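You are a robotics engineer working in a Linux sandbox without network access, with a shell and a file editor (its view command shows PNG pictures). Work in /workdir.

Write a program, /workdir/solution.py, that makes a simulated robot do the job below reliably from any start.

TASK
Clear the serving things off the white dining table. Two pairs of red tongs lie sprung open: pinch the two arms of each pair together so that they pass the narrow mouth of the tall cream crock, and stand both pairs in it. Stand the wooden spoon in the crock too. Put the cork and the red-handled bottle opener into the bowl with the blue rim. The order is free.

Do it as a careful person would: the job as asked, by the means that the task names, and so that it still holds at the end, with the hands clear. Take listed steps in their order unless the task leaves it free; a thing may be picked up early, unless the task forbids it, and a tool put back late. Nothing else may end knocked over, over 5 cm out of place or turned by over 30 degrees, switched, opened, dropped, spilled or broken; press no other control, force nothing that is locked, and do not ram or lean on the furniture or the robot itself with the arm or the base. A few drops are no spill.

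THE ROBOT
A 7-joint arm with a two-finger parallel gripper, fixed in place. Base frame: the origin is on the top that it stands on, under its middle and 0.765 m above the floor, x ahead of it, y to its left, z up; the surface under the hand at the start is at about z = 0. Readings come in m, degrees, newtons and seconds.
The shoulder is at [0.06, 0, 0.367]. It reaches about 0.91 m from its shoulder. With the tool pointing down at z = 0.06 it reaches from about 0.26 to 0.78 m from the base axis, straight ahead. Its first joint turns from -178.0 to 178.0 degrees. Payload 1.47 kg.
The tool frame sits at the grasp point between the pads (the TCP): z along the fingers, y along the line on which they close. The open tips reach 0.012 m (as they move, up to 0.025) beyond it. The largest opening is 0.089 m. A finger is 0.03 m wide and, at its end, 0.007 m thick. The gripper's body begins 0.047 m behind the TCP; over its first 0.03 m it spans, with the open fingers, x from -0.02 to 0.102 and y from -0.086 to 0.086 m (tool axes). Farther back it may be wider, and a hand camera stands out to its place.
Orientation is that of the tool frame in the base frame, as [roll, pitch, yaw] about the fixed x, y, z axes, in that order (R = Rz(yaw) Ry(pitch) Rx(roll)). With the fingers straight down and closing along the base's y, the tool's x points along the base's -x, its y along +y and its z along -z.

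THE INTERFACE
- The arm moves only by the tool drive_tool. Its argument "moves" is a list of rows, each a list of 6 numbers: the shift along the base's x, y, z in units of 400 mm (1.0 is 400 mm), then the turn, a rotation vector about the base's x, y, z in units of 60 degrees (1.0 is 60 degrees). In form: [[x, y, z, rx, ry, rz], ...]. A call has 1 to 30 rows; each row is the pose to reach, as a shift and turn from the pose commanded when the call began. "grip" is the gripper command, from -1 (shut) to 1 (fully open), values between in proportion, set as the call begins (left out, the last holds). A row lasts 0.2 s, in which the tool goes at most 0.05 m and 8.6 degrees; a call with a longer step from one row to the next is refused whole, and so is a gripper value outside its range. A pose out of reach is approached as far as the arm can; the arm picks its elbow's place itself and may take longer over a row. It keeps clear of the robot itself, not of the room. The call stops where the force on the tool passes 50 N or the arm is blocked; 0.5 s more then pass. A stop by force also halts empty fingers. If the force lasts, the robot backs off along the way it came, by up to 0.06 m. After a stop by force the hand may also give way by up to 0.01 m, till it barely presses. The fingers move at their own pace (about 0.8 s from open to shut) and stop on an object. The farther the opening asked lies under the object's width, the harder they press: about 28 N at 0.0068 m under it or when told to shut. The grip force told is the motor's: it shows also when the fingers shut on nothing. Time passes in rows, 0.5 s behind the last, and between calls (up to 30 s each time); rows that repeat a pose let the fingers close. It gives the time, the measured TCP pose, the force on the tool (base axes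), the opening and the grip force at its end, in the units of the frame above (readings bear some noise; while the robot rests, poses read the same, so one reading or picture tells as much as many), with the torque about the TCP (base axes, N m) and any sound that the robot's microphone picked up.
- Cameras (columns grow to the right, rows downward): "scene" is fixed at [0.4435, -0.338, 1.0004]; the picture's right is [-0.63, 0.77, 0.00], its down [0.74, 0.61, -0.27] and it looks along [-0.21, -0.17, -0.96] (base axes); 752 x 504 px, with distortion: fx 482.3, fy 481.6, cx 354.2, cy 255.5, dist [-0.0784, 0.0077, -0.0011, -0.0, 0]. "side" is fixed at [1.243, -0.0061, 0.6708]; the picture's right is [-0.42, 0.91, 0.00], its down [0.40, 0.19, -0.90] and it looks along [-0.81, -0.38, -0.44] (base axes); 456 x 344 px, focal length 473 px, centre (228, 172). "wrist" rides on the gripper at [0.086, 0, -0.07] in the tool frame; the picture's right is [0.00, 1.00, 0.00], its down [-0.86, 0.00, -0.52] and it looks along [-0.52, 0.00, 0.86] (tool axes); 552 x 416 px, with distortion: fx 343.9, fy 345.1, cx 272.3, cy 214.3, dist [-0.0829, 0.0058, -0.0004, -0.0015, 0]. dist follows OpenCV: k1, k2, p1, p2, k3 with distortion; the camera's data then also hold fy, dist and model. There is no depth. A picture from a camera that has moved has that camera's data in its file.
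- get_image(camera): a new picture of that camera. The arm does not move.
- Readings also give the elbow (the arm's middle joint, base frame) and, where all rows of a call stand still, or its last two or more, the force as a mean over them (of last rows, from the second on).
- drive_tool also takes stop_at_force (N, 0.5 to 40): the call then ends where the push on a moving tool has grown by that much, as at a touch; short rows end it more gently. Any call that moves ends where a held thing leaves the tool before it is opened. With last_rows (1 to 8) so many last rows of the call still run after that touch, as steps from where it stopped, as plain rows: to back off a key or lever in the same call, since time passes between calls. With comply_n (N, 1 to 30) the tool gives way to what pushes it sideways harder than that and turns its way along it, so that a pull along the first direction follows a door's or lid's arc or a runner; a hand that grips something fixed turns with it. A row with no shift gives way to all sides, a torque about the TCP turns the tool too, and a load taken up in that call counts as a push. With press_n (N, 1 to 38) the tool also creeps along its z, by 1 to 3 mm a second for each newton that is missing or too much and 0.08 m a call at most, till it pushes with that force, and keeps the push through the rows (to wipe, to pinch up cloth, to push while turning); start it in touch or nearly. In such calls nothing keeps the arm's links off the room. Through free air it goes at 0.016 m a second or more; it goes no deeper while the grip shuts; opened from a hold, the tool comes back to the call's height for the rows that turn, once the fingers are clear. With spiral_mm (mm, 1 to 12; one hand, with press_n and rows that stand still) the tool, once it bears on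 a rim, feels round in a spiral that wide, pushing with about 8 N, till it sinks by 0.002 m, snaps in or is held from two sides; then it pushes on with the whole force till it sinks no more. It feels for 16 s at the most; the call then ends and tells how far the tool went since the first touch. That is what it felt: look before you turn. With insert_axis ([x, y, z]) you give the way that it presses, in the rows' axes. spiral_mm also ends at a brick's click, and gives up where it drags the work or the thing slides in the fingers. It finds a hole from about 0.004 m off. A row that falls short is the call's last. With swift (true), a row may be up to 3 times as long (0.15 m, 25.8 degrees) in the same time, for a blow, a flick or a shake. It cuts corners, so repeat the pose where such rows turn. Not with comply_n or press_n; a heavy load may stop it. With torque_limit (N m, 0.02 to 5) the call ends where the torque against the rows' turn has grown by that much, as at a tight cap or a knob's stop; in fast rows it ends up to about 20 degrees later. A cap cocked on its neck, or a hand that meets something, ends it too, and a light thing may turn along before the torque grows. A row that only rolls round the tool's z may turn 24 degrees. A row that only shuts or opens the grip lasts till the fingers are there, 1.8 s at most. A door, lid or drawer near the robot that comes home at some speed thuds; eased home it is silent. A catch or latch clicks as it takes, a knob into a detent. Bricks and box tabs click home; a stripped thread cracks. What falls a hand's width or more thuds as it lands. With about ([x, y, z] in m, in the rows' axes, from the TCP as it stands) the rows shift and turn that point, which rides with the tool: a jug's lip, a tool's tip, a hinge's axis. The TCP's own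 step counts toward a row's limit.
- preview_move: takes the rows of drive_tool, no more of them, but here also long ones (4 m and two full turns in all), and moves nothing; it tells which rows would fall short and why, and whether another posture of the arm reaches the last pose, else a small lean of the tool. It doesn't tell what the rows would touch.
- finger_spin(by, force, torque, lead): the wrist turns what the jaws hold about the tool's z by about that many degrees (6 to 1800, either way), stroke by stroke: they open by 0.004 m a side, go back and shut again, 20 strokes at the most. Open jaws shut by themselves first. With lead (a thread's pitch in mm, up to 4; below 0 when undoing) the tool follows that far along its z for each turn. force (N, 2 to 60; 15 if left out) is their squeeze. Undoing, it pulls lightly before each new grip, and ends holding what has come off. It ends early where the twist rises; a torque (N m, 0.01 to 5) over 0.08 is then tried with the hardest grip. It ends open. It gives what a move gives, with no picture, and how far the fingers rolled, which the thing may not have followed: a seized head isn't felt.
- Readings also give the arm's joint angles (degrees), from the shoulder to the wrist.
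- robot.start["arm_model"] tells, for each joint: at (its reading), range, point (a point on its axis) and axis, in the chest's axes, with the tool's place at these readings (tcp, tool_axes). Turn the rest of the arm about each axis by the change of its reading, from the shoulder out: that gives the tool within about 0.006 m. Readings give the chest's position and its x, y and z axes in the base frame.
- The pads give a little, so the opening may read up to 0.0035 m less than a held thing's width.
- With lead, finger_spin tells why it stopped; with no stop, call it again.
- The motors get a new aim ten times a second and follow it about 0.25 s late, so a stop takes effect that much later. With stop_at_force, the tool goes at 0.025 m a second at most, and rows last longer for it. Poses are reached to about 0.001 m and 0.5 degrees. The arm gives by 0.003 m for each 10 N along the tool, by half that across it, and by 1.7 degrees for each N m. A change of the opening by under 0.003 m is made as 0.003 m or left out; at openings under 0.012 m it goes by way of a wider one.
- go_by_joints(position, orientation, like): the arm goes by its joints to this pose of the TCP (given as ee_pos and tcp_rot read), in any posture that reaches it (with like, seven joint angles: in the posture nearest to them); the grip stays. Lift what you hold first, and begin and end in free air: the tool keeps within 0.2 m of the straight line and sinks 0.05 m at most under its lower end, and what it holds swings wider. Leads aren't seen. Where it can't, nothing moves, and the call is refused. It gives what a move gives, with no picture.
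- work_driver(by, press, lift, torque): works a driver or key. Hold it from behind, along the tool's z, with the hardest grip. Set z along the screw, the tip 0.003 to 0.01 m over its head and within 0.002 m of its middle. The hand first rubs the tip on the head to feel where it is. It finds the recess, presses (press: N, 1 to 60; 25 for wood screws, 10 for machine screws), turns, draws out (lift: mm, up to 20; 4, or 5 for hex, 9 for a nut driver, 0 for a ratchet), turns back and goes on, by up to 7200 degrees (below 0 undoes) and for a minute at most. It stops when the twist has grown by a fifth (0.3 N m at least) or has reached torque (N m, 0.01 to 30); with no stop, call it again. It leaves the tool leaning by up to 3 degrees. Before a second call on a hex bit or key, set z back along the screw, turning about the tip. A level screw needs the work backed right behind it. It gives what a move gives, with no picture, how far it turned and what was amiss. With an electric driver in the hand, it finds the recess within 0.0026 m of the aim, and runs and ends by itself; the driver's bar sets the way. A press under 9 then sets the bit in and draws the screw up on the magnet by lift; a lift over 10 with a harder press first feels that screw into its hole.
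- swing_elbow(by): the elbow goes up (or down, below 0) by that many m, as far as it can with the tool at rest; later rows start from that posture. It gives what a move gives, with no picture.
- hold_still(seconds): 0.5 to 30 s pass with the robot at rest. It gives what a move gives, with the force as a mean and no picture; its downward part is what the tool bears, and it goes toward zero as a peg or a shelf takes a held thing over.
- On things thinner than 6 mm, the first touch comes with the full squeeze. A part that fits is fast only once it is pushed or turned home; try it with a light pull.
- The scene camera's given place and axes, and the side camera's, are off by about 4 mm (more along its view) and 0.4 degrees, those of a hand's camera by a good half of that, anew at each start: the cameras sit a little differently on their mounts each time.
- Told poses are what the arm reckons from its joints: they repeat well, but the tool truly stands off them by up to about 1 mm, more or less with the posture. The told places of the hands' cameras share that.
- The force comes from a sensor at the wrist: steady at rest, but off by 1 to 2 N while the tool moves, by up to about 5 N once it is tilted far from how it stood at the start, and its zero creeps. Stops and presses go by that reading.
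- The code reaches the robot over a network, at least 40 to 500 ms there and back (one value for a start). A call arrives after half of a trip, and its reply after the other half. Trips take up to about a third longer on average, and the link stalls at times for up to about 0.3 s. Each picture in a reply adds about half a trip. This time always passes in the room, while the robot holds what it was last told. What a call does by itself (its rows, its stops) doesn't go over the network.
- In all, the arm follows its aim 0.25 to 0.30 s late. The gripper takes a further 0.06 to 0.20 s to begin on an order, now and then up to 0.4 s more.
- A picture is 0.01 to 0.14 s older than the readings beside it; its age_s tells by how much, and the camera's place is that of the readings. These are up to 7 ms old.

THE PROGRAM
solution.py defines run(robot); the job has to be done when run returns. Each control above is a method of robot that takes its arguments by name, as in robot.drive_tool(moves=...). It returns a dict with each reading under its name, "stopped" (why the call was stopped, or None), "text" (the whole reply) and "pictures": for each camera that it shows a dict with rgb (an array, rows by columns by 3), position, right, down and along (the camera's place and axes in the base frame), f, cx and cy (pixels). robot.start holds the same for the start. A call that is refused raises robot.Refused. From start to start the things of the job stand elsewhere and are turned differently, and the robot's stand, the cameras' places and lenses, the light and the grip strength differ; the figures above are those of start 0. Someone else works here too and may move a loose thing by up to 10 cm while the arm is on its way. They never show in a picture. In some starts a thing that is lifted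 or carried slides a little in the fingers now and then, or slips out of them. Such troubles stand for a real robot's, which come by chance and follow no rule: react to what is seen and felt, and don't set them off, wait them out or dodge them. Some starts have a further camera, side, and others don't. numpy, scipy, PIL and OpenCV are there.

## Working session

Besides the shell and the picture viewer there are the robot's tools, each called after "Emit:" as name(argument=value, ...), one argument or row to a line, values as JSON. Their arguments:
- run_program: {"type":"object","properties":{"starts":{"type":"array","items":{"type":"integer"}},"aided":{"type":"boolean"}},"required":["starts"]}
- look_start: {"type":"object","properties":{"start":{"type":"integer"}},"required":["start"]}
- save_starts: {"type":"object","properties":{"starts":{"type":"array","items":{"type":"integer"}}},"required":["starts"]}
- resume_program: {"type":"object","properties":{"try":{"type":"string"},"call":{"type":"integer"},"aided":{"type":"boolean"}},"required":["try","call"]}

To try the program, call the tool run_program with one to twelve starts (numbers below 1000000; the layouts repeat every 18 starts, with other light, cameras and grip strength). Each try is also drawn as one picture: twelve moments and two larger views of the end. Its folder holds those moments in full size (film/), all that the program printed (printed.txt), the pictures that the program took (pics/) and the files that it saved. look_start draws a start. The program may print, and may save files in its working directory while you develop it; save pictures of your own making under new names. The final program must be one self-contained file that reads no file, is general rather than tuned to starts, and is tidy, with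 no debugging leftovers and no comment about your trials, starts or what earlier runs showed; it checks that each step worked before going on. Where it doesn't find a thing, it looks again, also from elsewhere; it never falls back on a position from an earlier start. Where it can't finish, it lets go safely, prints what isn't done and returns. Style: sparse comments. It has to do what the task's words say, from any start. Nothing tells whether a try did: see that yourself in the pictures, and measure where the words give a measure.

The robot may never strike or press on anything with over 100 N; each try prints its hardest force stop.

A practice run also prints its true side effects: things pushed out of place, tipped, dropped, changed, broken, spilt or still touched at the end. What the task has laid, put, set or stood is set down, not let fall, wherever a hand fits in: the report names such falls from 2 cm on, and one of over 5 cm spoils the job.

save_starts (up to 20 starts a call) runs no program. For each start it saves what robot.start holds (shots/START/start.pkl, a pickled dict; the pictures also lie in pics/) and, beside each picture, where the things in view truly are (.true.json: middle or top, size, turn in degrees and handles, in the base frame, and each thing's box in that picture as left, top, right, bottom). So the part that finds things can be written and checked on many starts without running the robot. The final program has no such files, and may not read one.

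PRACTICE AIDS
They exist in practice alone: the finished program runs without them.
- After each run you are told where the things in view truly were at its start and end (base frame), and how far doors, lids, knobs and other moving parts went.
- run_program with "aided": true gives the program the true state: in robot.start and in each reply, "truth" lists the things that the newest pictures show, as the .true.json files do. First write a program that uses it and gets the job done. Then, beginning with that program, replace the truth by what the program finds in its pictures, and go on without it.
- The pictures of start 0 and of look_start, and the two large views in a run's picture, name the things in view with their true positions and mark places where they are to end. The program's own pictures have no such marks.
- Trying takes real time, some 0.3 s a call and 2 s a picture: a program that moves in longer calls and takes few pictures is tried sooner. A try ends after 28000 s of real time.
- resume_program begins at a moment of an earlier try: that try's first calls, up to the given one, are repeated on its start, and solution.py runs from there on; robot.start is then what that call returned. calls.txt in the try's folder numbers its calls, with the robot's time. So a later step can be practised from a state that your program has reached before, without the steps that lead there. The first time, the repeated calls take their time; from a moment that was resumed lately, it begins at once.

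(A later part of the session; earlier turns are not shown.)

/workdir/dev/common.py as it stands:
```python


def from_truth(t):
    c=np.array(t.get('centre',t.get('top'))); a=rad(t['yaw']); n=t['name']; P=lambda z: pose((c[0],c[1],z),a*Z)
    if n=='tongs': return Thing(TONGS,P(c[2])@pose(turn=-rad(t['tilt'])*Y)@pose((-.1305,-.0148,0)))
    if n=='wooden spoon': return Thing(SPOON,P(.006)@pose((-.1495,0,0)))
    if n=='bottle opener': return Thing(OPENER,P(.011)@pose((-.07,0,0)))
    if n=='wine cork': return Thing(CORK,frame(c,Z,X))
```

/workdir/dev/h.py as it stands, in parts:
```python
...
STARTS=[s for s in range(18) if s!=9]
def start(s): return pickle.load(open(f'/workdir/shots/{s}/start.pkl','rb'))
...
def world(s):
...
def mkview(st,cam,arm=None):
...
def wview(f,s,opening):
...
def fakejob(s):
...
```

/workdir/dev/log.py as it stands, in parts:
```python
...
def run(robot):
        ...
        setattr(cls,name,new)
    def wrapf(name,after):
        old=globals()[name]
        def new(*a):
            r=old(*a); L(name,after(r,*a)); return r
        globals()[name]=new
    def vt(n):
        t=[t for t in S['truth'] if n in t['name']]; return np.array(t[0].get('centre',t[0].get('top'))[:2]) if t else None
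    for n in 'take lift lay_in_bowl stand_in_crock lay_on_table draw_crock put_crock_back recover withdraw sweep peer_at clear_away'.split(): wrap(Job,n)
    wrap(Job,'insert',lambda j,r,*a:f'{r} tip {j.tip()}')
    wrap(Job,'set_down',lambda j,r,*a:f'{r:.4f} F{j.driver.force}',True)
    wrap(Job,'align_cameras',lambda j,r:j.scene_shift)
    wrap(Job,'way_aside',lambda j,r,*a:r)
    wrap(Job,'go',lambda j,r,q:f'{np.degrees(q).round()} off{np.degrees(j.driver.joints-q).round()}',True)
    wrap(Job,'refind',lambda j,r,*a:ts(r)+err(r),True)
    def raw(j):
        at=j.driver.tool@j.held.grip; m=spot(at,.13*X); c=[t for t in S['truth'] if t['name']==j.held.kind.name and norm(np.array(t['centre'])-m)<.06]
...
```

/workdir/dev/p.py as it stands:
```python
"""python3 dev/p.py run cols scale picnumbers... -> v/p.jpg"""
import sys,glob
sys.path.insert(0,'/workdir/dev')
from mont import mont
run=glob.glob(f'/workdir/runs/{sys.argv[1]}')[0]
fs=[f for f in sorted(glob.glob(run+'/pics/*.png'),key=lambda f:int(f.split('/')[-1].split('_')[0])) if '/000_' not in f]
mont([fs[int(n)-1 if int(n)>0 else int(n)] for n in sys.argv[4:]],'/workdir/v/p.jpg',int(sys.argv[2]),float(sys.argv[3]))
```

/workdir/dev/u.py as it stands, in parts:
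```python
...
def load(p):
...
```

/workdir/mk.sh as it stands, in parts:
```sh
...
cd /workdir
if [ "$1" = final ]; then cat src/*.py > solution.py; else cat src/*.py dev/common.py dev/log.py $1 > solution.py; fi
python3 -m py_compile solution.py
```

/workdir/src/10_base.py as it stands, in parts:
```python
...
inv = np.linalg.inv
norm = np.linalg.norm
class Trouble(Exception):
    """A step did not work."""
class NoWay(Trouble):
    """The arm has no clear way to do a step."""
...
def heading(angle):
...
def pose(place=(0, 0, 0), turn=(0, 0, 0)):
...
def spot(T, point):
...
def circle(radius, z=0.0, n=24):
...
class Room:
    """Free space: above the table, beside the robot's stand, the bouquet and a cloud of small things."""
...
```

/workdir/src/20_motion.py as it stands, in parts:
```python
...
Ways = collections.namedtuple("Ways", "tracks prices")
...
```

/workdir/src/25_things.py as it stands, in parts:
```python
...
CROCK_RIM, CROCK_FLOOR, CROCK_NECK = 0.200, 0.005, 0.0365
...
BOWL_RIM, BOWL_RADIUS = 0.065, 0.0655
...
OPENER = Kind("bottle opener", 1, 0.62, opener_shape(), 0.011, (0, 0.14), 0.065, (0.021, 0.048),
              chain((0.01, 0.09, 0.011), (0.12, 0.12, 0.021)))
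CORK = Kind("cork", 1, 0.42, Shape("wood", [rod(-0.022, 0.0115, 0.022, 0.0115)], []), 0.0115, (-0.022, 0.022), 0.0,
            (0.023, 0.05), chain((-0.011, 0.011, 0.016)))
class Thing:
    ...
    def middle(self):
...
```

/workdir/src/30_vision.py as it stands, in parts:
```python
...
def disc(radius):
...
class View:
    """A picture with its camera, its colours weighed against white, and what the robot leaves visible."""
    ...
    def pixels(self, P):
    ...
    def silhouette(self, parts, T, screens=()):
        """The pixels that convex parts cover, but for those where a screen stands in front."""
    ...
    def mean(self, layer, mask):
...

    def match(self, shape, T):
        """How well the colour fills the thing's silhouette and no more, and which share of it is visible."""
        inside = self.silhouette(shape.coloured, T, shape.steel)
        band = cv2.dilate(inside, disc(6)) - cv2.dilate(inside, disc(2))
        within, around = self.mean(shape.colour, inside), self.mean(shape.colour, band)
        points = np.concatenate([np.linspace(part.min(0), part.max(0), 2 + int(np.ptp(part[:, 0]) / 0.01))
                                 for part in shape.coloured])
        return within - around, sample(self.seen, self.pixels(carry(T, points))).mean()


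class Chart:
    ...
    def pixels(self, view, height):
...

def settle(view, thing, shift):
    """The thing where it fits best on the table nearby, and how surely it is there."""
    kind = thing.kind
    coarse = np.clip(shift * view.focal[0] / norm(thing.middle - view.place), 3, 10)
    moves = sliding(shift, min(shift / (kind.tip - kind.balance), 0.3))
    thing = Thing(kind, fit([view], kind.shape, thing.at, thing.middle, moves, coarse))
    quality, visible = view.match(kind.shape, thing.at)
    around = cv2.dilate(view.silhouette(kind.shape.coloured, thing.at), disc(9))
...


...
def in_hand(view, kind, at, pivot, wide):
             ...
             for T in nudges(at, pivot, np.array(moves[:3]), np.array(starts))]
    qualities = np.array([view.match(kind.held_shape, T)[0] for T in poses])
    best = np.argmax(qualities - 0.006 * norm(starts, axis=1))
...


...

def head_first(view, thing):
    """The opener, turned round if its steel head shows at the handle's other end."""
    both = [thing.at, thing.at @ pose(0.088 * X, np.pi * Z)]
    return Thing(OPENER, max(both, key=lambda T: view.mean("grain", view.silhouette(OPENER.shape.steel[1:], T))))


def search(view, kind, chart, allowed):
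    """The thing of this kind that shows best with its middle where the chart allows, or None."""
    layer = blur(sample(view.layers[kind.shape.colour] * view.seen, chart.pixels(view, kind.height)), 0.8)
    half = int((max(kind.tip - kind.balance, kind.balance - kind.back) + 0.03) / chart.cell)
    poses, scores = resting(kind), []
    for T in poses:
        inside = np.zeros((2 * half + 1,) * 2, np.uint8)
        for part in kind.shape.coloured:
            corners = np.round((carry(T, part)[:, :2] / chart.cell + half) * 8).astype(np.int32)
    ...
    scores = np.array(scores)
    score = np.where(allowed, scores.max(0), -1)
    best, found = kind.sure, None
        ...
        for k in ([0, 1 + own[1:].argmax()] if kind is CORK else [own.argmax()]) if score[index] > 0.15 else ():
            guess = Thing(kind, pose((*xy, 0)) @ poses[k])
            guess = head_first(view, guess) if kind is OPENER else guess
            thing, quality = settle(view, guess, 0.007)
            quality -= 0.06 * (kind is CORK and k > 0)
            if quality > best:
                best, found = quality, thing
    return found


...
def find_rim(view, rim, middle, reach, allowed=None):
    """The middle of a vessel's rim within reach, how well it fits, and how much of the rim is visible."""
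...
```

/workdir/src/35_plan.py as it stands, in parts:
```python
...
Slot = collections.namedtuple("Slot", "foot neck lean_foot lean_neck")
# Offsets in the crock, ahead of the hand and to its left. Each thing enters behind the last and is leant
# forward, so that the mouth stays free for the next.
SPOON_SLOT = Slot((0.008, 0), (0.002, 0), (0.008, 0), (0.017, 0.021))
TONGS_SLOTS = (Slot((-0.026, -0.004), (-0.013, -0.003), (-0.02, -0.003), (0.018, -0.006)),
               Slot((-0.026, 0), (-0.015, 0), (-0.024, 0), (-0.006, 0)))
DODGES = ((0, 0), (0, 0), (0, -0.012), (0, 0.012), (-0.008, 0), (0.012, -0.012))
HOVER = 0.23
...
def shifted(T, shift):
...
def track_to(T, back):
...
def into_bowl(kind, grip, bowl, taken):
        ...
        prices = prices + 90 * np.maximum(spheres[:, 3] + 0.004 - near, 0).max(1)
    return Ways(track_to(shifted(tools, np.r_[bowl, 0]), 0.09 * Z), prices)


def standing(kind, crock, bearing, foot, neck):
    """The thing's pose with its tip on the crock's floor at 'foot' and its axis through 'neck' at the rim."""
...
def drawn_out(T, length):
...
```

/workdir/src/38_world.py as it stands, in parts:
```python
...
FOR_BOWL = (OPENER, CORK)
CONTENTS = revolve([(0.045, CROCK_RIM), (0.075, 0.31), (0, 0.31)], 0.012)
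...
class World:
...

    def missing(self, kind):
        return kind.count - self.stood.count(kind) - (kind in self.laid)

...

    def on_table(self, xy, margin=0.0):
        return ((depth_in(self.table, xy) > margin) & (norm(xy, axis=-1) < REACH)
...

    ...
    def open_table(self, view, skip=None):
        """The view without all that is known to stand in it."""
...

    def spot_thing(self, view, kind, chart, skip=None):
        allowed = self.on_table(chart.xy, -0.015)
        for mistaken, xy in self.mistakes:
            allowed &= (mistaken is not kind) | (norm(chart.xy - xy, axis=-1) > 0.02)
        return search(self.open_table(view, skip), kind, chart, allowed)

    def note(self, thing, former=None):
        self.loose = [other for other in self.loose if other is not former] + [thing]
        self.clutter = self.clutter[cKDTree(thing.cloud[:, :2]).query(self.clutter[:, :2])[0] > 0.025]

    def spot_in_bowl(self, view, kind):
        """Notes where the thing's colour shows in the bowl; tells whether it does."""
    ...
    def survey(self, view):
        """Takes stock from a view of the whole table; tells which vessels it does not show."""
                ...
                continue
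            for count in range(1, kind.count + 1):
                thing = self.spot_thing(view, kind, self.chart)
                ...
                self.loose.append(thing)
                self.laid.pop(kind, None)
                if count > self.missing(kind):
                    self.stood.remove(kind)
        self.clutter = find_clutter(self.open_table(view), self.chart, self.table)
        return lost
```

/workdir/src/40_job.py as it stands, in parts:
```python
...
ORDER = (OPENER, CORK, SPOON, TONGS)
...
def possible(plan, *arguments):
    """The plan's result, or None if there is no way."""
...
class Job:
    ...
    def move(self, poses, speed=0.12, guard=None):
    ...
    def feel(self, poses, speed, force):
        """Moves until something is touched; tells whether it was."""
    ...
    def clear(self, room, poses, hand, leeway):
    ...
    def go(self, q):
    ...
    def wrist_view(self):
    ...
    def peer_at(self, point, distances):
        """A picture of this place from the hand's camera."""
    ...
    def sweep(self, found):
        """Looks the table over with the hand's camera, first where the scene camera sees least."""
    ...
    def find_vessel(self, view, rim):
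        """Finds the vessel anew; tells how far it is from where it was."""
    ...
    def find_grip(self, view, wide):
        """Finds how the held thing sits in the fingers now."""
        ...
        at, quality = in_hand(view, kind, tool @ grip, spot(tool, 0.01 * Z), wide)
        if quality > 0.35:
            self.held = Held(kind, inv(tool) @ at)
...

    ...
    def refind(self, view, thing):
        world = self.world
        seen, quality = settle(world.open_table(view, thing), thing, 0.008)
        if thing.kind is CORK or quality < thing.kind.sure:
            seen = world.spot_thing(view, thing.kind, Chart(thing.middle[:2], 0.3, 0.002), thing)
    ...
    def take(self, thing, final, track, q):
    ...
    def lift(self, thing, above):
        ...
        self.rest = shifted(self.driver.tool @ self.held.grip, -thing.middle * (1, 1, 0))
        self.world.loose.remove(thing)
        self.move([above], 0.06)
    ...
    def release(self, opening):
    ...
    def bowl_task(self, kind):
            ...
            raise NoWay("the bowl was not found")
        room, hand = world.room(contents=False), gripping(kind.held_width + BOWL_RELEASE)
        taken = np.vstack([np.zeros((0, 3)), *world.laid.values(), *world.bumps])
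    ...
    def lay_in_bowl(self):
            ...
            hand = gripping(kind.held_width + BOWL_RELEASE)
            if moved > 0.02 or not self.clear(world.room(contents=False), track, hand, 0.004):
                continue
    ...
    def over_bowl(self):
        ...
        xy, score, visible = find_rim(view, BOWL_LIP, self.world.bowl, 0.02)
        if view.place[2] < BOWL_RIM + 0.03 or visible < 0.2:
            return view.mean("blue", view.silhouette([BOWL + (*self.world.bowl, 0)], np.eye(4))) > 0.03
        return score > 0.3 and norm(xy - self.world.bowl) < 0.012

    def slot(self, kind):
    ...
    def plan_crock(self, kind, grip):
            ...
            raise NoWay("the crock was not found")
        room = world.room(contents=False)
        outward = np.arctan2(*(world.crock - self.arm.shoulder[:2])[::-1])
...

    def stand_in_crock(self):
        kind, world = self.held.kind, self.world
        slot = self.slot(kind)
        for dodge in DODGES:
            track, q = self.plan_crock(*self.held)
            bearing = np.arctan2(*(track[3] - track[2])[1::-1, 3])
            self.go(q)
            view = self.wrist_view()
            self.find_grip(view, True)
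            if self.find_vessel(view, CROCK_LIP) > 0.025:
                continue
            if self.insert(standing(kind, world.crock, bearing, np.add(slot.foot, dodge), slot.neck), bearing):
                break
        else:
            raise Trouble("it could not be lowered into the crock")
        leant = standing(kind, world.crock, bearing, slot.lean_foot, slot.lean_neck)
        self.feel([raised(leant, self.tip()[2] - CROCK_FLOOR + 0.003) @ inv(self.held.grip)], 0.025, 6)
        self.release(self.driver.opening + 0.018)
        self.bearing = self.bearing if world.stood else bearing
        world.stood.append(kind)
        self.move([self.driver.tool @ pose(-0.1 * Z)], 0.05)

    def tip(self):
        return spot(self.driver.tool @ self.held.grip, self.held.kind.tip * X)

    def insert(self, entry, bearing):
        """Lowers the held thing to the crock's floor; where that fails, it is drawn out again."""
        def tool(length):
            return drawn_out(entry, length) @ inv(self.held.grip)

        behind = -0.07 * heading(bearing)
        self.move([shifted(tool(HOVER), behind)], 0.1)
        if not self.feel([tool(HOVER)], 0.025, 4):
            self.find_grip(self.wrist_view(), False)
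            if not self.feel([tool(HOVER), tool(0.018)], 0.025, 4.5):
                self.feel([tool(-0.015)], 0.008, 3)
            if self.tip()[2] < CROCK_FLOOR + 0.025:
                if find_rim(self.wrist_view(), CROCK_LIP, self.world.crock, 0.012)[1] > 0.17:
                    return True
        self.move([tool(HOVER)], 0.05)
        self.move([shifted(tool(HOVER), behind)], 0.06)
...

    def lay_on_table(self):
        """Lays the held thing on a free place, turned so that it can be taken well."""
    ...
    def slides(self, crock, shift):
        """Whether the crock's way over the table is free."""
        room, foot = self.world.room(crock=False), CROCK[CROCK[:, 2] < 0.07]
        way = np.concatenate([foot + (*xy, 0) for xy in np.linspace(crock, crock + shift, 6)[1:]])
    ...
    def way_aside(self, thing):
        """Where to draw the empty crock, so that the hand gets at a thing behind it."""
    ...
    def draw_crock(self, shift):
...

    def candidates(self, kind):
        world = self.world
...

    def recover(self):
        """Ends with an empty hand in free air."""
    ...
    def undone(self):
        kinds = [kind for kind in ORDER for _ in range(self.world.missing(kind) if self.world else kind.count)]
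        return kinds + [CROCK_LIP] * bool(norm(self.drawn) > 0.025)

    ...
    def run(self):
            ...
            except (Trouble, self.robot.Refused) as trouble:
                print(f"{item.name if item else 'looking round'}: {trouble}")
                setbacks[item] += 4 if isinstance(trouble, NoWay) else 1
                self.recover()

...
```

```bash
cd /workdir && grep -E 'pic [0-9]+|-> go|take|refind' runs/013_start8/log.txt | awk '$1>33 && $1<95 || $1>368 && $1<540 || $1>600 && $1<620' | sed 's/  */ /g' | cut -c1-110; grep -E 'pic [0-9]+|find_rim' runs/013_start15/log.txt | awk '$1>120 && $1<175' | tr -s ' \n' ' '
```

```text
 33.7 c14 -> go [-70. -35. 0. 125. 0. 90. 14.] off[ 3. -0. -2. 0. -1. -0. 1.] 
 33.7 c15 pic 5 scene
 33.7 c15 take bottl@[ 0.0629 -0.6039 0.011 ] yaw134.2 el0.0 True . .
 61.0 c22 -> go [-35. 78. -70. 82. 51. 63. 124.] off[-1. -2. 2. 0. -2. -1. 1.] 
 64.0 c24 pic 6 wrist
 64.0 c24 -> refind bottl@[ 0.0677 -0.6036 0.011 ] yaw134.3 el0.0 e(0,1,-1d) 
 69.5 c27 pic 7 wrist
 72.7 c29 pic 8 wrist
 72.7 c29 -> refind bottl@[ 0.1605 -0.6082 0.011 ] yaw-34.4 el0.0 e(35,-24,-4d) 
 72.7 c29 !! take NoWay the arm cannot get there
 91.6 c34 -> go [-40. -35. 0. 125. 0. 90. 125.] off[-1. -0. 0. 0. 0. -0. -0.] 
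 91.6 c35 pic 9 scene
 91.6 c35 take cork@[ 0.4919 -0.4807 0.022 ] yaw0.0 el90.0 True . .
 368.5 c152 -> go [ 30. -35. 0. 125. 0. 90. -71.] off[ 0. -0. -0. 0. -0. -0. 0.] 
 368.5 c153 pic 36 scene
 368.5 c153 take bottl@[ 0.121 -0.5842 0.011 ] yaw142.7 el0.0 True . .
 390.9 c159 -> go [-39. 82. -75. 72. 63. 84. -69.] off[-1. -3. 4. -0. -5. -2. 1.] 
 392.9 c161 pic 37 wrist
 392.9 c161 -> refind bottl@[ 0.1244 -0.5866 0.011 ] yaw142.6 el0.0 e(-2,-3,1d) 
 398.4 c164 pic 38 wrist
 423.3 c169 -> go [-40. 29. -17. 117. 4. 50. -21.] off[ 0. 0. -0. 0. 0. -0. 0.] 
 441.7 c176 -> go [-40. -35. 0. 125. 0. 90. -22.] off[ 2. -0. -1. 0. -1. 0. 1.] 
 441.7 c177 pic 39 scene
 441.7 c177 take bottl@[ 0.2745 -0.3686 0.011 ] yaw141.8 el0.0 True . .
 459.0 c178 -> go [-46. 29. -11. 118. 1. 48. -19.] off[-1. -0. 1. -0. -1. 0. 1.] 
 460.6 c180 pic 40 wrist
 460.6 c180 -> refind bottl@[ 0.277 -0.3707 0.011 ] yaw141.4 el0.0 e(-2,-2,1d) 
 466.1 c183 pic 41 wrist
 489.6 c193 -> go [-41. 89. -74. 63. 96. 36. 158.] off[-1. -3. 5. -0. -5. -3. 0.] cpu2
 489.6 c194 pic 42 wrist
 499.2 c198 pic 43 wrist
 505.1 c201 pic 44 wrist
 518.2 c207 -> go [-40. -35. 0. 125. 0. 90. 158.] off[-1. -0. 1. 0. 0. -0. -0.] 
 518.2 c208 pic 45 scene
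 518.2 c208 take cork@[-0.4071 0.053 0.0115] yaw41.3 el0.0 True . .
 535.2 c213 -> go [-139. 50. -46. 103. 16. 63. 129.] off[ 1. 1. -1. -0. 2. 1. -1.] 
 538.0 c215 pic 46 wrist
 538.0 c215 !! refind Trouble it is not where it was seen
 538.0 c215 !! take Trouble it is not where it was seen
 604.8 c251 -> go [-142. -7. -6. 129. -29. 79. 133.] off[ 7. -0. -7. -0. -1. 0. 1.] 
 607.1 c253 pic 52 wrist
 617.9 c257 -> go [-131. 20. -5. 104. 47. 78. -126.] off[ 0. -0. -1. 0. 0. 0. -0.] 
 619.5 c259 pic 53 wrist
 126.2 c64 pic 15 wrist 126.2 c64 find_rim bowl [0.0026 0.0011] 0.57 vis0.45 130.8 c67 pic 16 wrist 138.8 c71 pic 17 wrist 138.8 c71 find_rim bowl [0.0021 0.0001] 0.56 vis0.46 143.4 c74 pic 18 wrist 152.8 c79 pic 19 wrist 161.4 c84 pic 20 wrist 169.5 c88 pic 21 wrist 169.5 c88 find_rim bowl [-0.0008 0.0014] 0.55 vis0.61 173.8 c91 pic 22 wrist 
```

```bash
cd /workdir && python3 dev/p.py 013_start8 3 0.75 6 7 8 44 46 53 && cp v/p.jpg v/a.jpg && python3 dev/p.py 013_start15 3 0.75 15 19 21 && cp v/p.jpg v/b.jpg && python3 dev/p.py 013_start8 1 1.0 45 && python3 -c "
import cv2,numpy as np
a=np.vstack([cv2.imread('v/a.jpg'),cv2.imread('v/b.jpg')]); s=cv2.imread('v/p.jpg')
cv2.imwrite('v/p.jpg',np.vstack([a,cv2.copyMakeBorder(s,0,0,0,a.shape[1]-s.shape[1],0)]))"
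```

```text
(no output)
```

View /workdir/v/p.jpg

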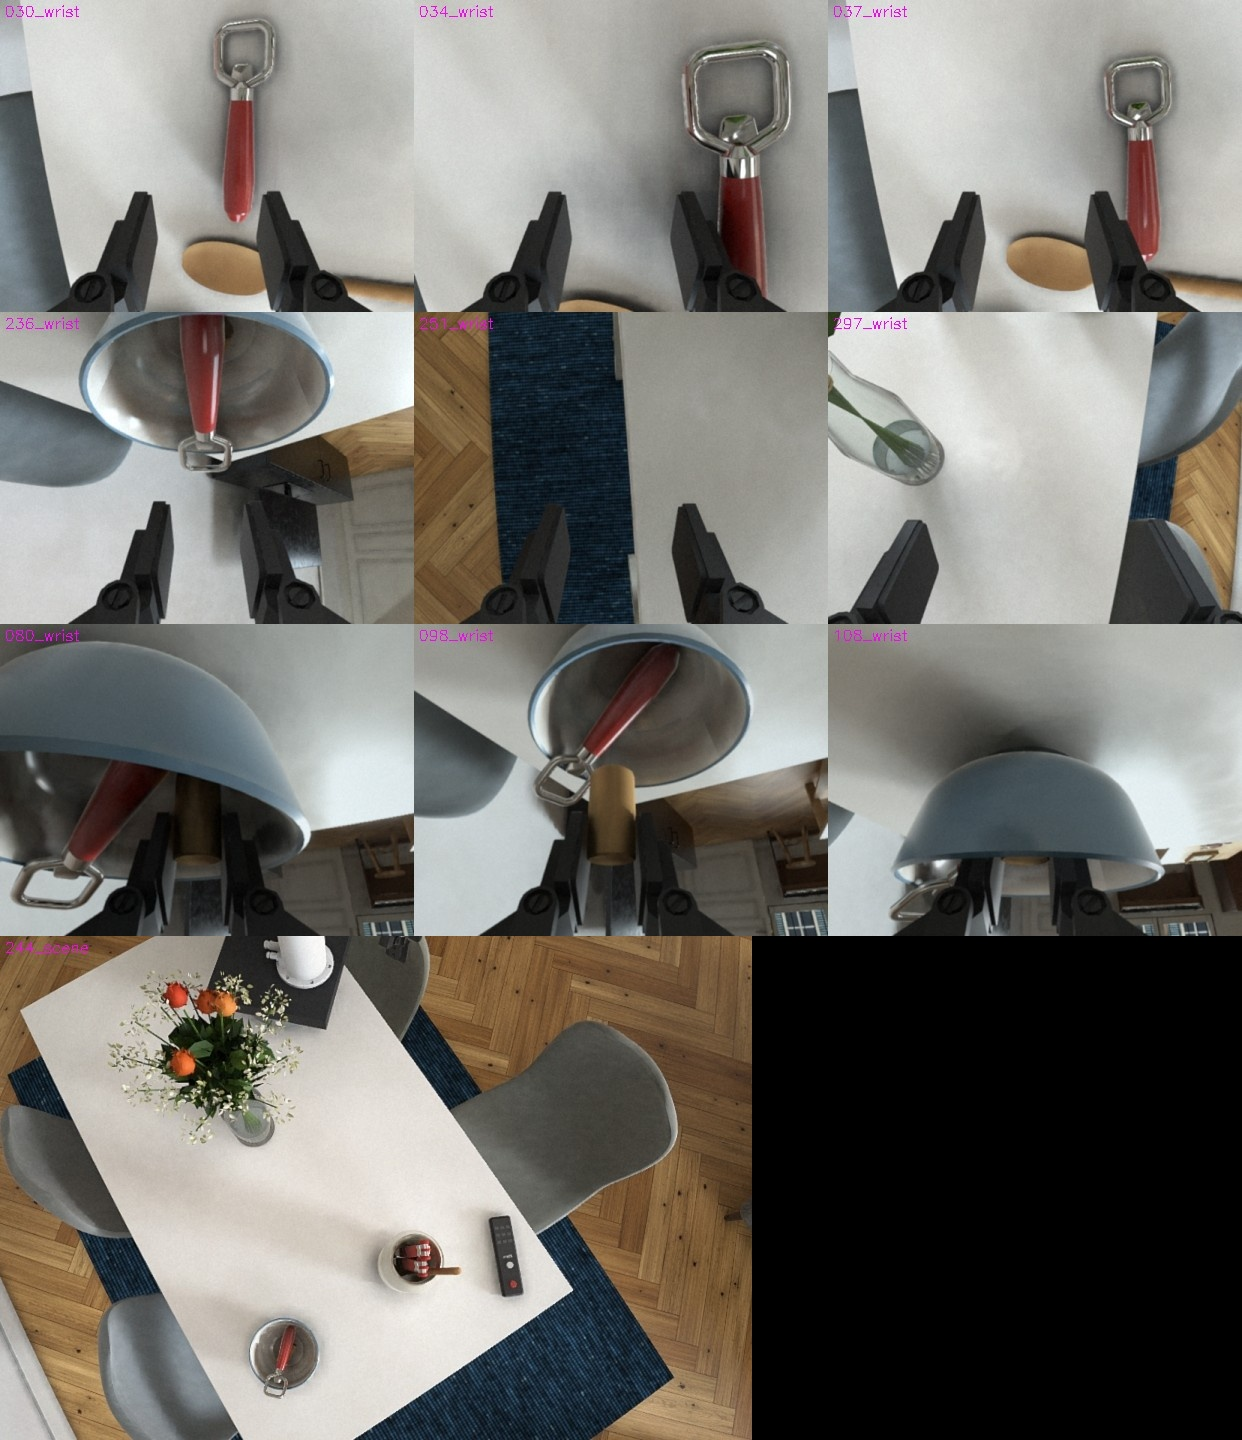

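```bash
cd /workdir && cat > /tmp/g.py <<'EOF'
exec(open('/workdir/dev/h.py').read())
for s in (0,3,8,15,16,11):
    tr=json.load(open(f'runs/013_start{s}/end.json')); cr=world(s)[1]; print(s,cr)
    for t in tr:
        if t['name'] in('tongs','wooden spoon'): print('  ',t['name'][:5],(np.array(t['centre'][:2])-cr)*1e3,t['centre'][2],t['size'],t['yaw'],t['tilt'],t['foot_top_z'],(np.array(t['handles'][0])-(*cr,0))*1e3)
for l in open('runs/013_start0/held.txt').readlines()[2:7]:
    d=json.loads(l); at=np.array(d['at']); print(d['t'],spot(at,.12*X),at[:3,0])
fs=sorted(glob.glob('runs/013_start8/pics/*_scene.png')); p=load(fs[-1]); im=p['rgb'][...,::-1].copy()
for f in fs[1:]:
    v=View(load(f),[],np.zeros(0),False); w=World(v)
    cv2.polylines(im,[v.pixels(np.c_[w.table,np.zeros(len(w.table))]).astype(np.int32)],True,(0,255,0),1)
for q in ((-.407,.053,0),(.055,-.9227,0)): cv2.circle(im,tuple(v.pixels(np.array([q]))[0].astype(int)),5,(255,0,255),2)
cv2.imwrite('v/p.jpg',im)
EOF
python3 /tmp/g.py
```

```text
0 [ 0.466 -0.667]
   woode [26. -2.] 0.153 [0.299, 0.048, 0.016] -117.0 93 [0.001, 0.304] [ 33.   8. 211.]
   tongs [-14.  20.] 0.157 [0.269, 0.045, 0.03] 61.0 89 [0.022, 0.292] [ -1.  23. 189.]
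   tongs [-16.   1.] 0.14 [0.269, 0.045, 0.03] 102.0 86 [0.005, 0.275] [ -1.   3. 172.]
3 [ 0.706 -0.103]
   woode [  8. -17.] 0.148 [0.299, 0.048, 0.016] 76.0 77 [0.0, 0.297] [  4. -34. 205.]
   tongs [-25.   0.] 0.156 [0.269, 0.045, 0.03] 98.0 89 [0.021, 0.291] [-19.  12. 188.]
   tongs [-10. -12.] 0.14 [0.269, 0.045, 0.03] 156.0 87 [0.005, 0.275] [ -2.   0. 172.]
8 [ 0.414 -0.59 ]
   woode [ 15. -14.] 0.15 [0.299, 0.048, 0.016] -172.0 80 [-0.001, 0.3] [ 32. -13. 207.]
   tongs [-13.  14.] 0.157 [0.269, 0.045, 0.03] 87.0 86 [0.022, 0.293] [  1.  16. 189.]
   tongs [-13.  -5.] 0.14 [0.269, 0.045, 0.03] 105.0 84 [0.005, 0.276] [  2.  -4. 172.]
15 [ 0.339 -0.535]
   woode [ 21. -17.] 0.154 [0.299, 0.048, 0.016] -159.0 90 [0.003, 0.305] [ 28. -16. 213.]
   tongs [-15.   0.] 0.14 [0.269, 0.045, 0.03] 87.0 84 [0.005, 0.276] [ -1.  -4. 172.]
   tongs [-11.  16.] 0.14 [0.269, 0.045, 0.03] -17.0 91 [0.005, 0.275] [  3.  17. 172.]
16 [ 0.46 -0.6 ]
   woode [27. -3.] 0.152 [0.299, 0.048, 0.016] -104.0 92 [0.001, 0.303] [ 31.   8. 210.]
   tongs [-14.  18.] 0.154 [0.269, 0.045, 0.03] -156.0 90 [0.02, 0.289] [ -1.  23. 186.]
   tongs [-15.  -5.] 0.14 [0.269, 0.045, 0.03] 107.0 87 [0.005, 0.275] [  0.  -1. 172.]
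11 [ 0.479 -0.605]
   woode [ 21. -17.] 0.154 [0.299, 0.048, 0.016] 172.0 87 [0.003, 0.305] [ 28. -19. 213.]
   tongs [-13.  18.] 0.155 [0.269, 0.045, 0.03] 98.0 89 [0.02, 0.29] [  1.  22. 187.]
   tongs [-15.  -1.] 0.14 [0.269, 0.045, 0.03] 104.0 86 [0.005, 0.275] [  0.   1. 172.]
{'name': 'wooden spoon', 'centre': [0.466, -0.662, 0.386], 'size': [0.299, 0.048, 0.016], 'yaw': -73.0, 'tilt': 91, 'foot_top_z': [0.237, 0.536], 'handles': [[0.466, -0.662, 0.446]]} [ 0.4652 -0.6675  0.4125] [ 0.0019 -0.0187 -0.9998]
{'name': 'tongs', 'centre': [0.265, -0.379, 0.083], 'size': [0.269, 0.045, 0.03], 'yaw': -138.0, 'tilt': 1, 'foot_top_z': [0.067, 0.099], 'handles': [[0.279, -0.347, 0.083]]} [ 0.2732 -0.3762  0.0786] [-0.6537 -0.7565 -0.0194]
{'name': 'tongs', 'centre': [0.316, -0.595, 0.368], 'size': [0.269, 0.045, 0.03], 'yaw': 45.0, 'tilt': 86, 'foot_top_z': [0.231, 0.505], 'handles': [[0.327, -0.594, 0.401]]} [ 0.3135 -0.6015  0.3743] [-0.0174  0.054  -0.9984]
{'name': 'tongs', 'centre': [0.466, -0.664, 0.368], 'size': [0.269, 0.045, 0.03], 'yaw': 50.0, 'tilt': 86, 'foot_top_z': [0.231, 0.505], 'handles': [[0.477, -0.663, 0.402]]} [ 0.4634 -0.6699  0.3761] [-0.0187  0.0646 -0.9977]
{'name': 'tongs', 'centre': [0.436, -0.371, 0.083], 'size': [0.269, 0.045, 0.03], 'yaw': -142.0, 'tilt': 2, 'foot_top_z': [0.063, 0.103], 'handles': [[0.452, -0.34, 0.082]]} [ 0.4445 -0.368   0.0793] [-0.7108 -0.7027  0.0298]
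```

View /workdir/v/p.jpg

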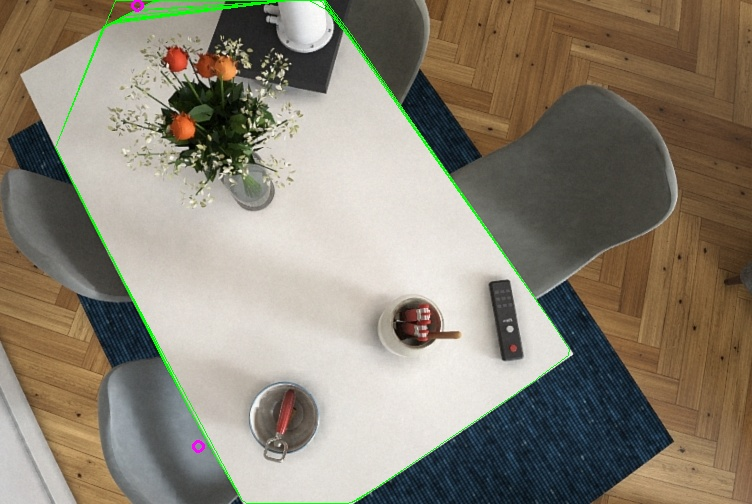

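```bash
cd /workdir && python3 - <<'EOF'
p='src/30_vision.py'; s=open(p).read()
s=s.replace('''    def match(self, shape, T):''','''    def match(self, shape, T, strict=1.0):''')
s=s.replace("return within - around, sample","return within - strict * around, sample")
s=s.replace("view.match(kind.held_shape, T)[0] for T in poses","view.match(kind.held_shape, T, 0.6)[0] for T in poses")
a=s.index('def head_first'); b=s.index('def search')
s=s[:a]+s[b:]
s=s.replace('''def settle(view, thing, shift):
    """The thing where it fits best on the table nearby, and how surely it is there."""
    kind = thing.kind
''','''def head_first(view, thing):
    """The opener, turned round if its steel head shows at the handle's other end."""
    grain = view.layers["grain"] * cv2.erode(view.seen, disc(4))
    both = [thing.at, thing.at @ pose(0.088 * X, np.pi * Z)]
    heads = [view.silhouette(OPENER.shape.steel[1:], T) for T in both]
    ahead, behind = (np.sum(grain * head) / (head.sum() + 1) for head in heads)
    return Thing(OPENER, both[int(behind > ahead + 0.012)])


def settle(view, thing, shift):
    """The thing where it fits best on the table nearby, and how surely it is there."""
    kind = thing.kind
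    thing = head_first(view, thing) if kind is OPENER else thing
''')
s=s.replace('''            guess = Thing(kind, pose((*xy, 0)) @ poses[k])
            guess = head_first(view, guess) if kind is OPENER else guess
            thing, quality = settle(view, guess, 0.007)
            quality -= 0.06 * (kind is CORK and k > 0)
            if quality > best:
''','''            thing, quality = settle(view, Thing(kind, pose((*xy, 0)) @ poses[k]), 0.007)
            quality -= 0.06 * (kind is CORK and k > 0)
            if quality > best and allowed(thing.middle[:2]):
''')
s=s.replace("score = np.where(allowed, scores.max(0), -1)","score = np.where(allowed(chart.xy), scores.max(0), -1)")
s=s.replace("with its middle where the chart allows, or None","on the chart with its middle in an allowed place, or None")
open(p,'w').write(s)

p='src/38_world.py'; s=open(p).read()
a=s.index('    def missing'); b=s.index('    def on_table')
s=s[:a]+'''    def lying(self, kind):
        return [thing for thing in self.loose if thing.kind is kind]

    def unplaced(self, kind):
        return kind.count - self.stood.count(kind) - (kind in self.laid)

    def taken_up(self, thing):
        """Notes that the thing is off the table; so it was in no vessel, whatever had been believed."""
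        kind = thing.kind
        if len(self.lying(kind)) > self.unplaced(kind) and not self.unplaced(kind):
            self.laid.pop(kind) if kind in FOR_BOWL else self.stood.remove(kind)
        self.loose.remove(thing)

    @contextlib.contextmanager
    def crock_at(self, xy):
        real, self.vessels[CROCK_LIP] = self.crock, xy
        yield
        self.vessels[CROCK_LIP] = real

    def vessel_clouds(self, emptied=None, without=None):
        contents = {CROCK_LIP: [CONTENTS] * bool(self.stood), BOWL_LIP: list(self.laid.values())}
        return [np.vstack([wall] + contents[rim] * (rim is not emptied)) + (*self.vessels[rim], 0)
                for rim, wall in ((CROCK_LIP, CROCK), (BOWL_LIP, BOWL)) if rim in self.vessels and rim is not without]

    def room(self, without=None, emptied=None):
        """The obstacles, but for one thing or vessel, or for what is in one vessel."""
        things = [thing.cloud for thing in self.loose if thing is not without]
        return Room(self.bouquet, self.vessel_clouds(emptied, without) + things + [self.clutter])

'''+s[b:]
s=s.replace("if len(self.lying(kind)) > self.unplaced(kind) and not self.unplaced(kind):","if not self.unplaced(kind):")
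a=s.index('    def spot_thing'); b=s.index('    def note')
s=s[:a]+'''    def spot_thing(self, view, kind, chart, skip=None):
        def allowed(xy):
            fresh = [norm(xy - place, axis=-1) > 0.025 for mistaken, place in self.mistakes if mistaken is kind]
            return np.all([self.on_table(xy, 0.003 if kind is CORK else -0.015), *fresh], 0)

        return search(self.open_table(view, skip), kind, chart, allowed)

'''+s[b:]
s=s.replace("for count in range(1, kind.count + 1):","for _ in range(kind.count):")
s=s.replace('''                self.laid.pop(kind, None)
                if count > self.missing(kind):
                    self.stood.remove(kind)
''','')
open(p,'w').write(s)

p='src/35_plan.py'; s=open(p).read()
s=s.replace('''# Offsets in the crock, ahead of the hand and to its left. Each thing enters behind the last and is leant
# forward, so that the mouth stays free for the next.''','''# Offsets in the crock, ahead of the hand and to its left. Each thing enters behind the last and is leant
# forward to keep the mouth free; the second tongs lean back, so that their hinge passes that of the first.''')
s=s.replace("Slot((-0.026, 0), (-0.015, 0), (-0.024, 0), (-0.006, 0)))","Slot((-0.026, 0), (-0.015, 0), (-0.012, 0), (-0.027, 0)))")
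s=s.replace("DODGES = ((0, 0), (0, 0), (0, -0.012), (0, 0.012), (-0.008, 0), (0.012, -0.012))","DODGES = ((0, 0), (0.006, 0), (-0.005, 0), (0.002, -0.007), (0.002, 0.007), (0.012, 0))")
s=s.replace("    return Ways(track_to(shifted(tools, np.r_[bowl, 0]), 0.09 * Z), prices)","    return Ways(track_to(shifted(tools, np.r_[bowl, 0]), 0.09 * Z), prices + 0.4 * np.maximum(-tools[:, 2, 0], 0))")
open(p,'w').write(s)

p='src/40_job.py'; s=open(p).read()
s=s.replace("room, hand = world.room(contents=False), gripping","room, hand = world.room(emptied=BOWL_LIP), gripping")
s=s.replace("self.clear(world.room(contents=False), track, hand, 0.004)","self.clear(world.room(emptied=BOWL_LIP), track, hand, 0.004)")
s=s.replace("room = world.room(contents=False)","room = world.room(emptied=CROCK_LIP)")
s=s.replace("room(crock=False)","room(CROCK_LIP)")
s=s.replace("self.world.loose.remove(thing)","self.world.taken_up(thing)")
s=s.replace("if quality > 0.35:","if quality > 0.45:")
s=s.replace('''        if view.place[2] < BOWL_RIM + 0.03 or visible < 0.2:
            return view.mean("blue", view.silhouette([BOWL + (*self.world.bowl, 0)], np.eye(4))) > 0.03
        return score > 0.3 and norm(xy - self.world.bowl) < 0.012
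''','''        if score < 0.3 and (view.place[2] < BOWL_RIM + 0.04 or visible < 0.2):
            return view.mean("blue", view.silhouette([BOWL + (*self.world.bowl, 0)], np.eye(4))) > 0.02
        return score > 0.3 and norm(xy - self.world.bowl) < 0.012
''')
a=s.index('    def stand_in_crock'); b=s.index('    def lay_on_table')
s=s[:a]+'''    def stand_in_crock(self):
        kind, world = self.held.kind, self.world
        for dodge in DODGES:
            track, q = self.plan_crock(*self.held)
            bearing = np.arctan2(*(track[3] - track[2])[1::-1, 3])
            self.go(q)
            view = self.wrist_view()
            self.find_grip(view, True)
            if self.find_vessel(view, CROCK_LIP) < 0.025 and self.insert(bearing, dodge):
                break
        else:
            raise Trouble("it could not be lowered into the crock")
        self.release(self.driver.opening + 0.018)
        self.move([self.driver.tool @ pose(-0.1 * Z)], 0.05)

    def tip(self):
        return spot(self.driver.tool @ self.held.grip, self.held.kind.tip * X)

    def insert(self, bearing, dodge):
        """Lowers the held thing to the crock's floor; where that fails, it is drawn out again."""
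        kind, world = self.held.kind, self.world
        slot = self.slot(kind)
        entry = standing(kind, world.crock, bearing, np.add(slot.foot, dodge), np.add(slot.neck, dodge))
        leant = standing(kind, world.crock, bearing, slot.lean_foot, slot.lean_neck)

        def tool(at, length):
            return drawn_out(at, length) @ inv(self.held.grip)

        behind = -0.07 * heading(bearing)
        self.move([shifted(tool(entry, HOVER), behind)], 0.1)
        if not self.feel([tool(entry, HOVER)], 0.025, 4):
            self.find_grip(self.wrist_view(), False)
            self.bearing = self.bearing if world.stood else bearing
            world.stood.append(kind)
            self.feel([tool(entry, HOVER), tool(entry, 0.03)], 0.025, 4.5)
            if self.tip()[2] < CROCK_FLOOR + 0.05:
                self.feel([tool(leant, 0.03)], 0.02, 5)
                self.feel([tool(self.driver.tool @ self.held.grip, CROCK_FLOOR - 0.018 - self.tip()[2])], 0.012, 3)
                there = find_rim(self.wrist_view(), CROCK_LIP, world.crock, 0.012)[1] > 0.15
                if there and self.tip()[2] < CROCK_FLOOR + 0.028:
                    return True
            self.move([tool(entry, max(self.tip()[2], 0.04)), tool(entry, HOVER)], 0.05)
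            world.stood.pop()
        self.move([shifted(tool(entry, HOVER), behind)], 0.06)
        return False

'''+s[b:]

a=s.index('    def candidates'); b=s.index('    def recover')
s=s[:a]+'''    def look_for(self, kind):
        """Looks for a thing that the scene camera does not show on the table."""
        world = self.world

        def spotted(view):
            thing = world.spot_thing(view, kind, world.chart)
            if thing:
                world.note(thing)
            return thing is not None

        if kind in FOR_BOWL and BOWL_LIP in world.vessels:
            if world.spot_in_bowl(self.peer_at(np.r_[world.bowl, 0.03], (0.3, 0.4)), kind):
                return
        world.mistakes = [mistake for mistake in world.mistakes if mistake[0] is not kind]
        if not self.sweep(spotted):
            raise NoWay("it was not found")

    def plan_any(self, things):
        """One of the things, whether it can go straight to its place, and how to take it."""
        kind = things[0].kind
        finals = (False,) if kind is self.behind_crock and kind not in FOR_BOWL else (True, False)
        for final, thing in itertools.product(finals, things):
            plan = possible(self.plan_grip, thing, final)
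            if plan:
                return thing, final, *plan
        return None

    def clear_away(self, kind, turn):
        world = self.world
        if not world.lying(kind):
            self.look_for(kind)
        things = world.lying(kind)[::(-1) ** turn]
        if not things:
            return
        plan = self.plan_any(things) if world.unplaced(kind) else None
        if plan is None:
            thing = self.refind(self.peer_at(things[0].middle, (0.3, 0.4, 0.5)), things[0])
            plan = self.plan_any([thing])
            if plan is None:
                self.draw_crock(self.way_aside(thing))
                self.behind_crock = kind
                return
        self.take(*plan)
        self.behind_crock = None
        if not plan[1]:
            self.lay_on_table()
        elif kind in FOR_BOWL:
            self.lay_in_bowl()
        else:
            self.stand_in_crock()

'''+s[b:]
s=s.replace('''        kinds = [kind for kind in ORDER for _ in range(self.world.missing(kind) if self.world else kind.count)]
''','''        world = self.world
        kinds = [kind for kind in ORDER if not world or world.unplaced(kind) or world.lying(kind)]
''')
s=s.replace('''                print(f"{item.name if item else 'looking round'}: {trouble}")
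                setbacks[item] += 4 if isinstance(trouble, NoWay) else 1
''','''                print(f"{item.name if item else 'looking round'}: {trouble}")
                setbacks[item] += 2 if isinstance(trouble, NoWay) else 1
''')
open(p,'w').write(s)
p='dev/log.py'; s=open(p).read()
s=s.replace("peer_at clear_away'","peer_at clear_away look_for'")
open(p,'w').write(s)
EOF
cat > /tmp/g.py <<'EOF'
exec(open('/workdir/dev/h.py').read())
j=fakejob(8); w=j.world
v,tool,im=wview('runs/013_start8/pics/037_wrist.png',8,.048); t=[t for t in w.loose if t.kind is OPENER][0]; r=j.refind(v,t); print(r.middle,r.at[:3,0])
for s in STARTS:
    st=start(s); v=mkview(st,'scene'); w=World(v); w.survey(v); th=world(s)[0]
    print(s,[(t.kind.name[:3],int(1e3*min([norm(t.middle-x.middle) for x in th if x.kind is t.kind],default=9))) for t in w.loose],end=' ')
    o=w.lying(OPENER)
    if o:
        vv=w.open_table(v,o[0]); g=vv.layers['grain']*cv2.erode(vv.seen,disc(4)); print([round(float(np.sum(g*h)/(h.sum()+1)),3) for h in [vv.silhouette(OPENER.shape.steel[1:],T) for T in (o[0].at,o[0].at@pose(.088*X,np.pi*Z))]],end='')
    print()
EOF
python3 /tmp/g.py; grep -n "missing\|contents=\|crock=False" src/*.py
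```

```text
[ 0.1249 -0.5827  0.011 ] [-0.81    0.5864  0.    ]
0 [('ton', 5), ('ton', 7), ('woo', 6), ('bot', 7), ('cor', 6)] [0.082, 0.0]
1 [('ton', 16), ('ton', 16), ('woo', 13), ('bot', 12), ('cor', 11)] [0.088, 0.0]
2 [('ton', 3), ('ton', 4), ('woo', 5), ('bot', 7), ('cor', 5)] [0.136, 0.0]
3 [('ton', 4), ('ton', 3), ('woo', 2), ('bot', 0), ('cor', 7)] [0.068, 0.001]
4 [('ton', 4), ('ton', 6), ('woo', 1), ('bot', 3), ('cor', 1)] [0.111, 0.0]
5 [('ton', 6), ('ton', 6), ('woo', 1), ('bot', 1), ('cor', 0)] [0.03, 0.0]
6 [('ton', 13), ('ton', 9), ('woo', 7), ('bot', 6), ('cor', 7)] [0.072, 0.001]
7 [('ton', 5), ('ton', 2), ('woo', 4), ('bot', 5), ('cor', 4)] [0.068, 0.0]
8 [('ton', 5), ('ton', 9), ('woo', 2), ('bot', 2), ('cor', 1)] [0.059, 0.0]
10 [('ton', 16), ('ton', 15), ('woo', 11), ('bot', 10), ('cor', 9)] [0.102, 0.0]
11 [('ton', 3), ('ton', 4), ('woo', 7), ('bot', 8), ('cor', 6)] [0.08, 0.0]
12 [('ton', 6), ('ton', 8), ('woo', 4), ('bot', 4), ('cor', 7)] [0.088, 0.0]
13 [('ton', 2), ('ton', 4), ('woo', 3), ('bot', 5), ('cor', 4)] [0.099, 0.0]
14 [('ton', 4), ('ton', 5), ('woo', 0), ('bot', 2), ('cor', 2)] [0.084, 0.0]
15 [('ton', 4), ('ton', 8), ('woo', 4), ('bot', 1), ('cor', 3)] [0.089, 0.0]
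16 [('ton', 3), ('ton', 3), ('woo', 6), ('bot', 7), ('cor', 7)] [0.105, 0.0]
17 [('ton', 7), ('ton', 6), ('woo', 6), ('bot', 7), ('cor', 4)] [0.086, 0.0]
```

```bash
cd /workdir && cat mk.sh lg.sh && wc -l src/*.py dev/*.py && ./mk.sh && python3 -c "import ast;ast.parse(open('solution.py').read())" && wc -l solution.py
```

```text
#!/bin/sh
cd /workdir
if [ "$1" = final ]; then cat src/*.py > solution.py; else cat src/*.py dev/common.py dev/log.py $1 > solution.py; fi
python3 -m py_compile solution.py
#!/bin/sh
# key lines of a log
grep -v -E ' pic [0-9]|spot_in_bowl|-> go |peer_at|align_cam|clear_away|  lift | take |lay_in_bowl$|stand_in_crock$|  insert |in_hand q0.[6-9]|between_pads True|spot_vessel (crock|bowl) True (e\[ ?-?[0-6]\. +-?[0-6]\.\]|\[)|drive_tool grip|survey|drive_tool  stopped|find_grip|refind.*e\(-?[0-5],-?[0-5],|find_rim crock.* 0\.[3-9]. vis|find_rim bowl.* 0\.[5-9]. vis|END|withdraw|recover' /workdir/runs/$1/log.txt | sed 's/  */ /g' | cut -c1-130
   242 src/10_base.py
   192 src/20_motion.py
   116 src/25_things.py
   352 src/30_vision.py
   153 src/35_plan.py
   126 src/38_world.py
   599 src/40_job.py
    37 dev/carve.py
     8 dev/common.py
    55 dev/h.py
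    11 dev/k0.py
    31 dev/kin.py
    91 dev/log.py
    14 dev/mont.py
     8 dev/ov2.py
    20 dev/overview.py
     7 dev/p.py
    57 dev/phys.py
    36 dev/phys2.py
    61 dev/phys3.py
    22 dev/phys4.py
    10 dev/t1.py
    12 dev/t2.py
    35 dev/t3.py
    14 dev/t4.py
    14 dev/t5.py
    15 dev/t6.py
    29 dev/u.py
  2367 total
1879 solution.py
```

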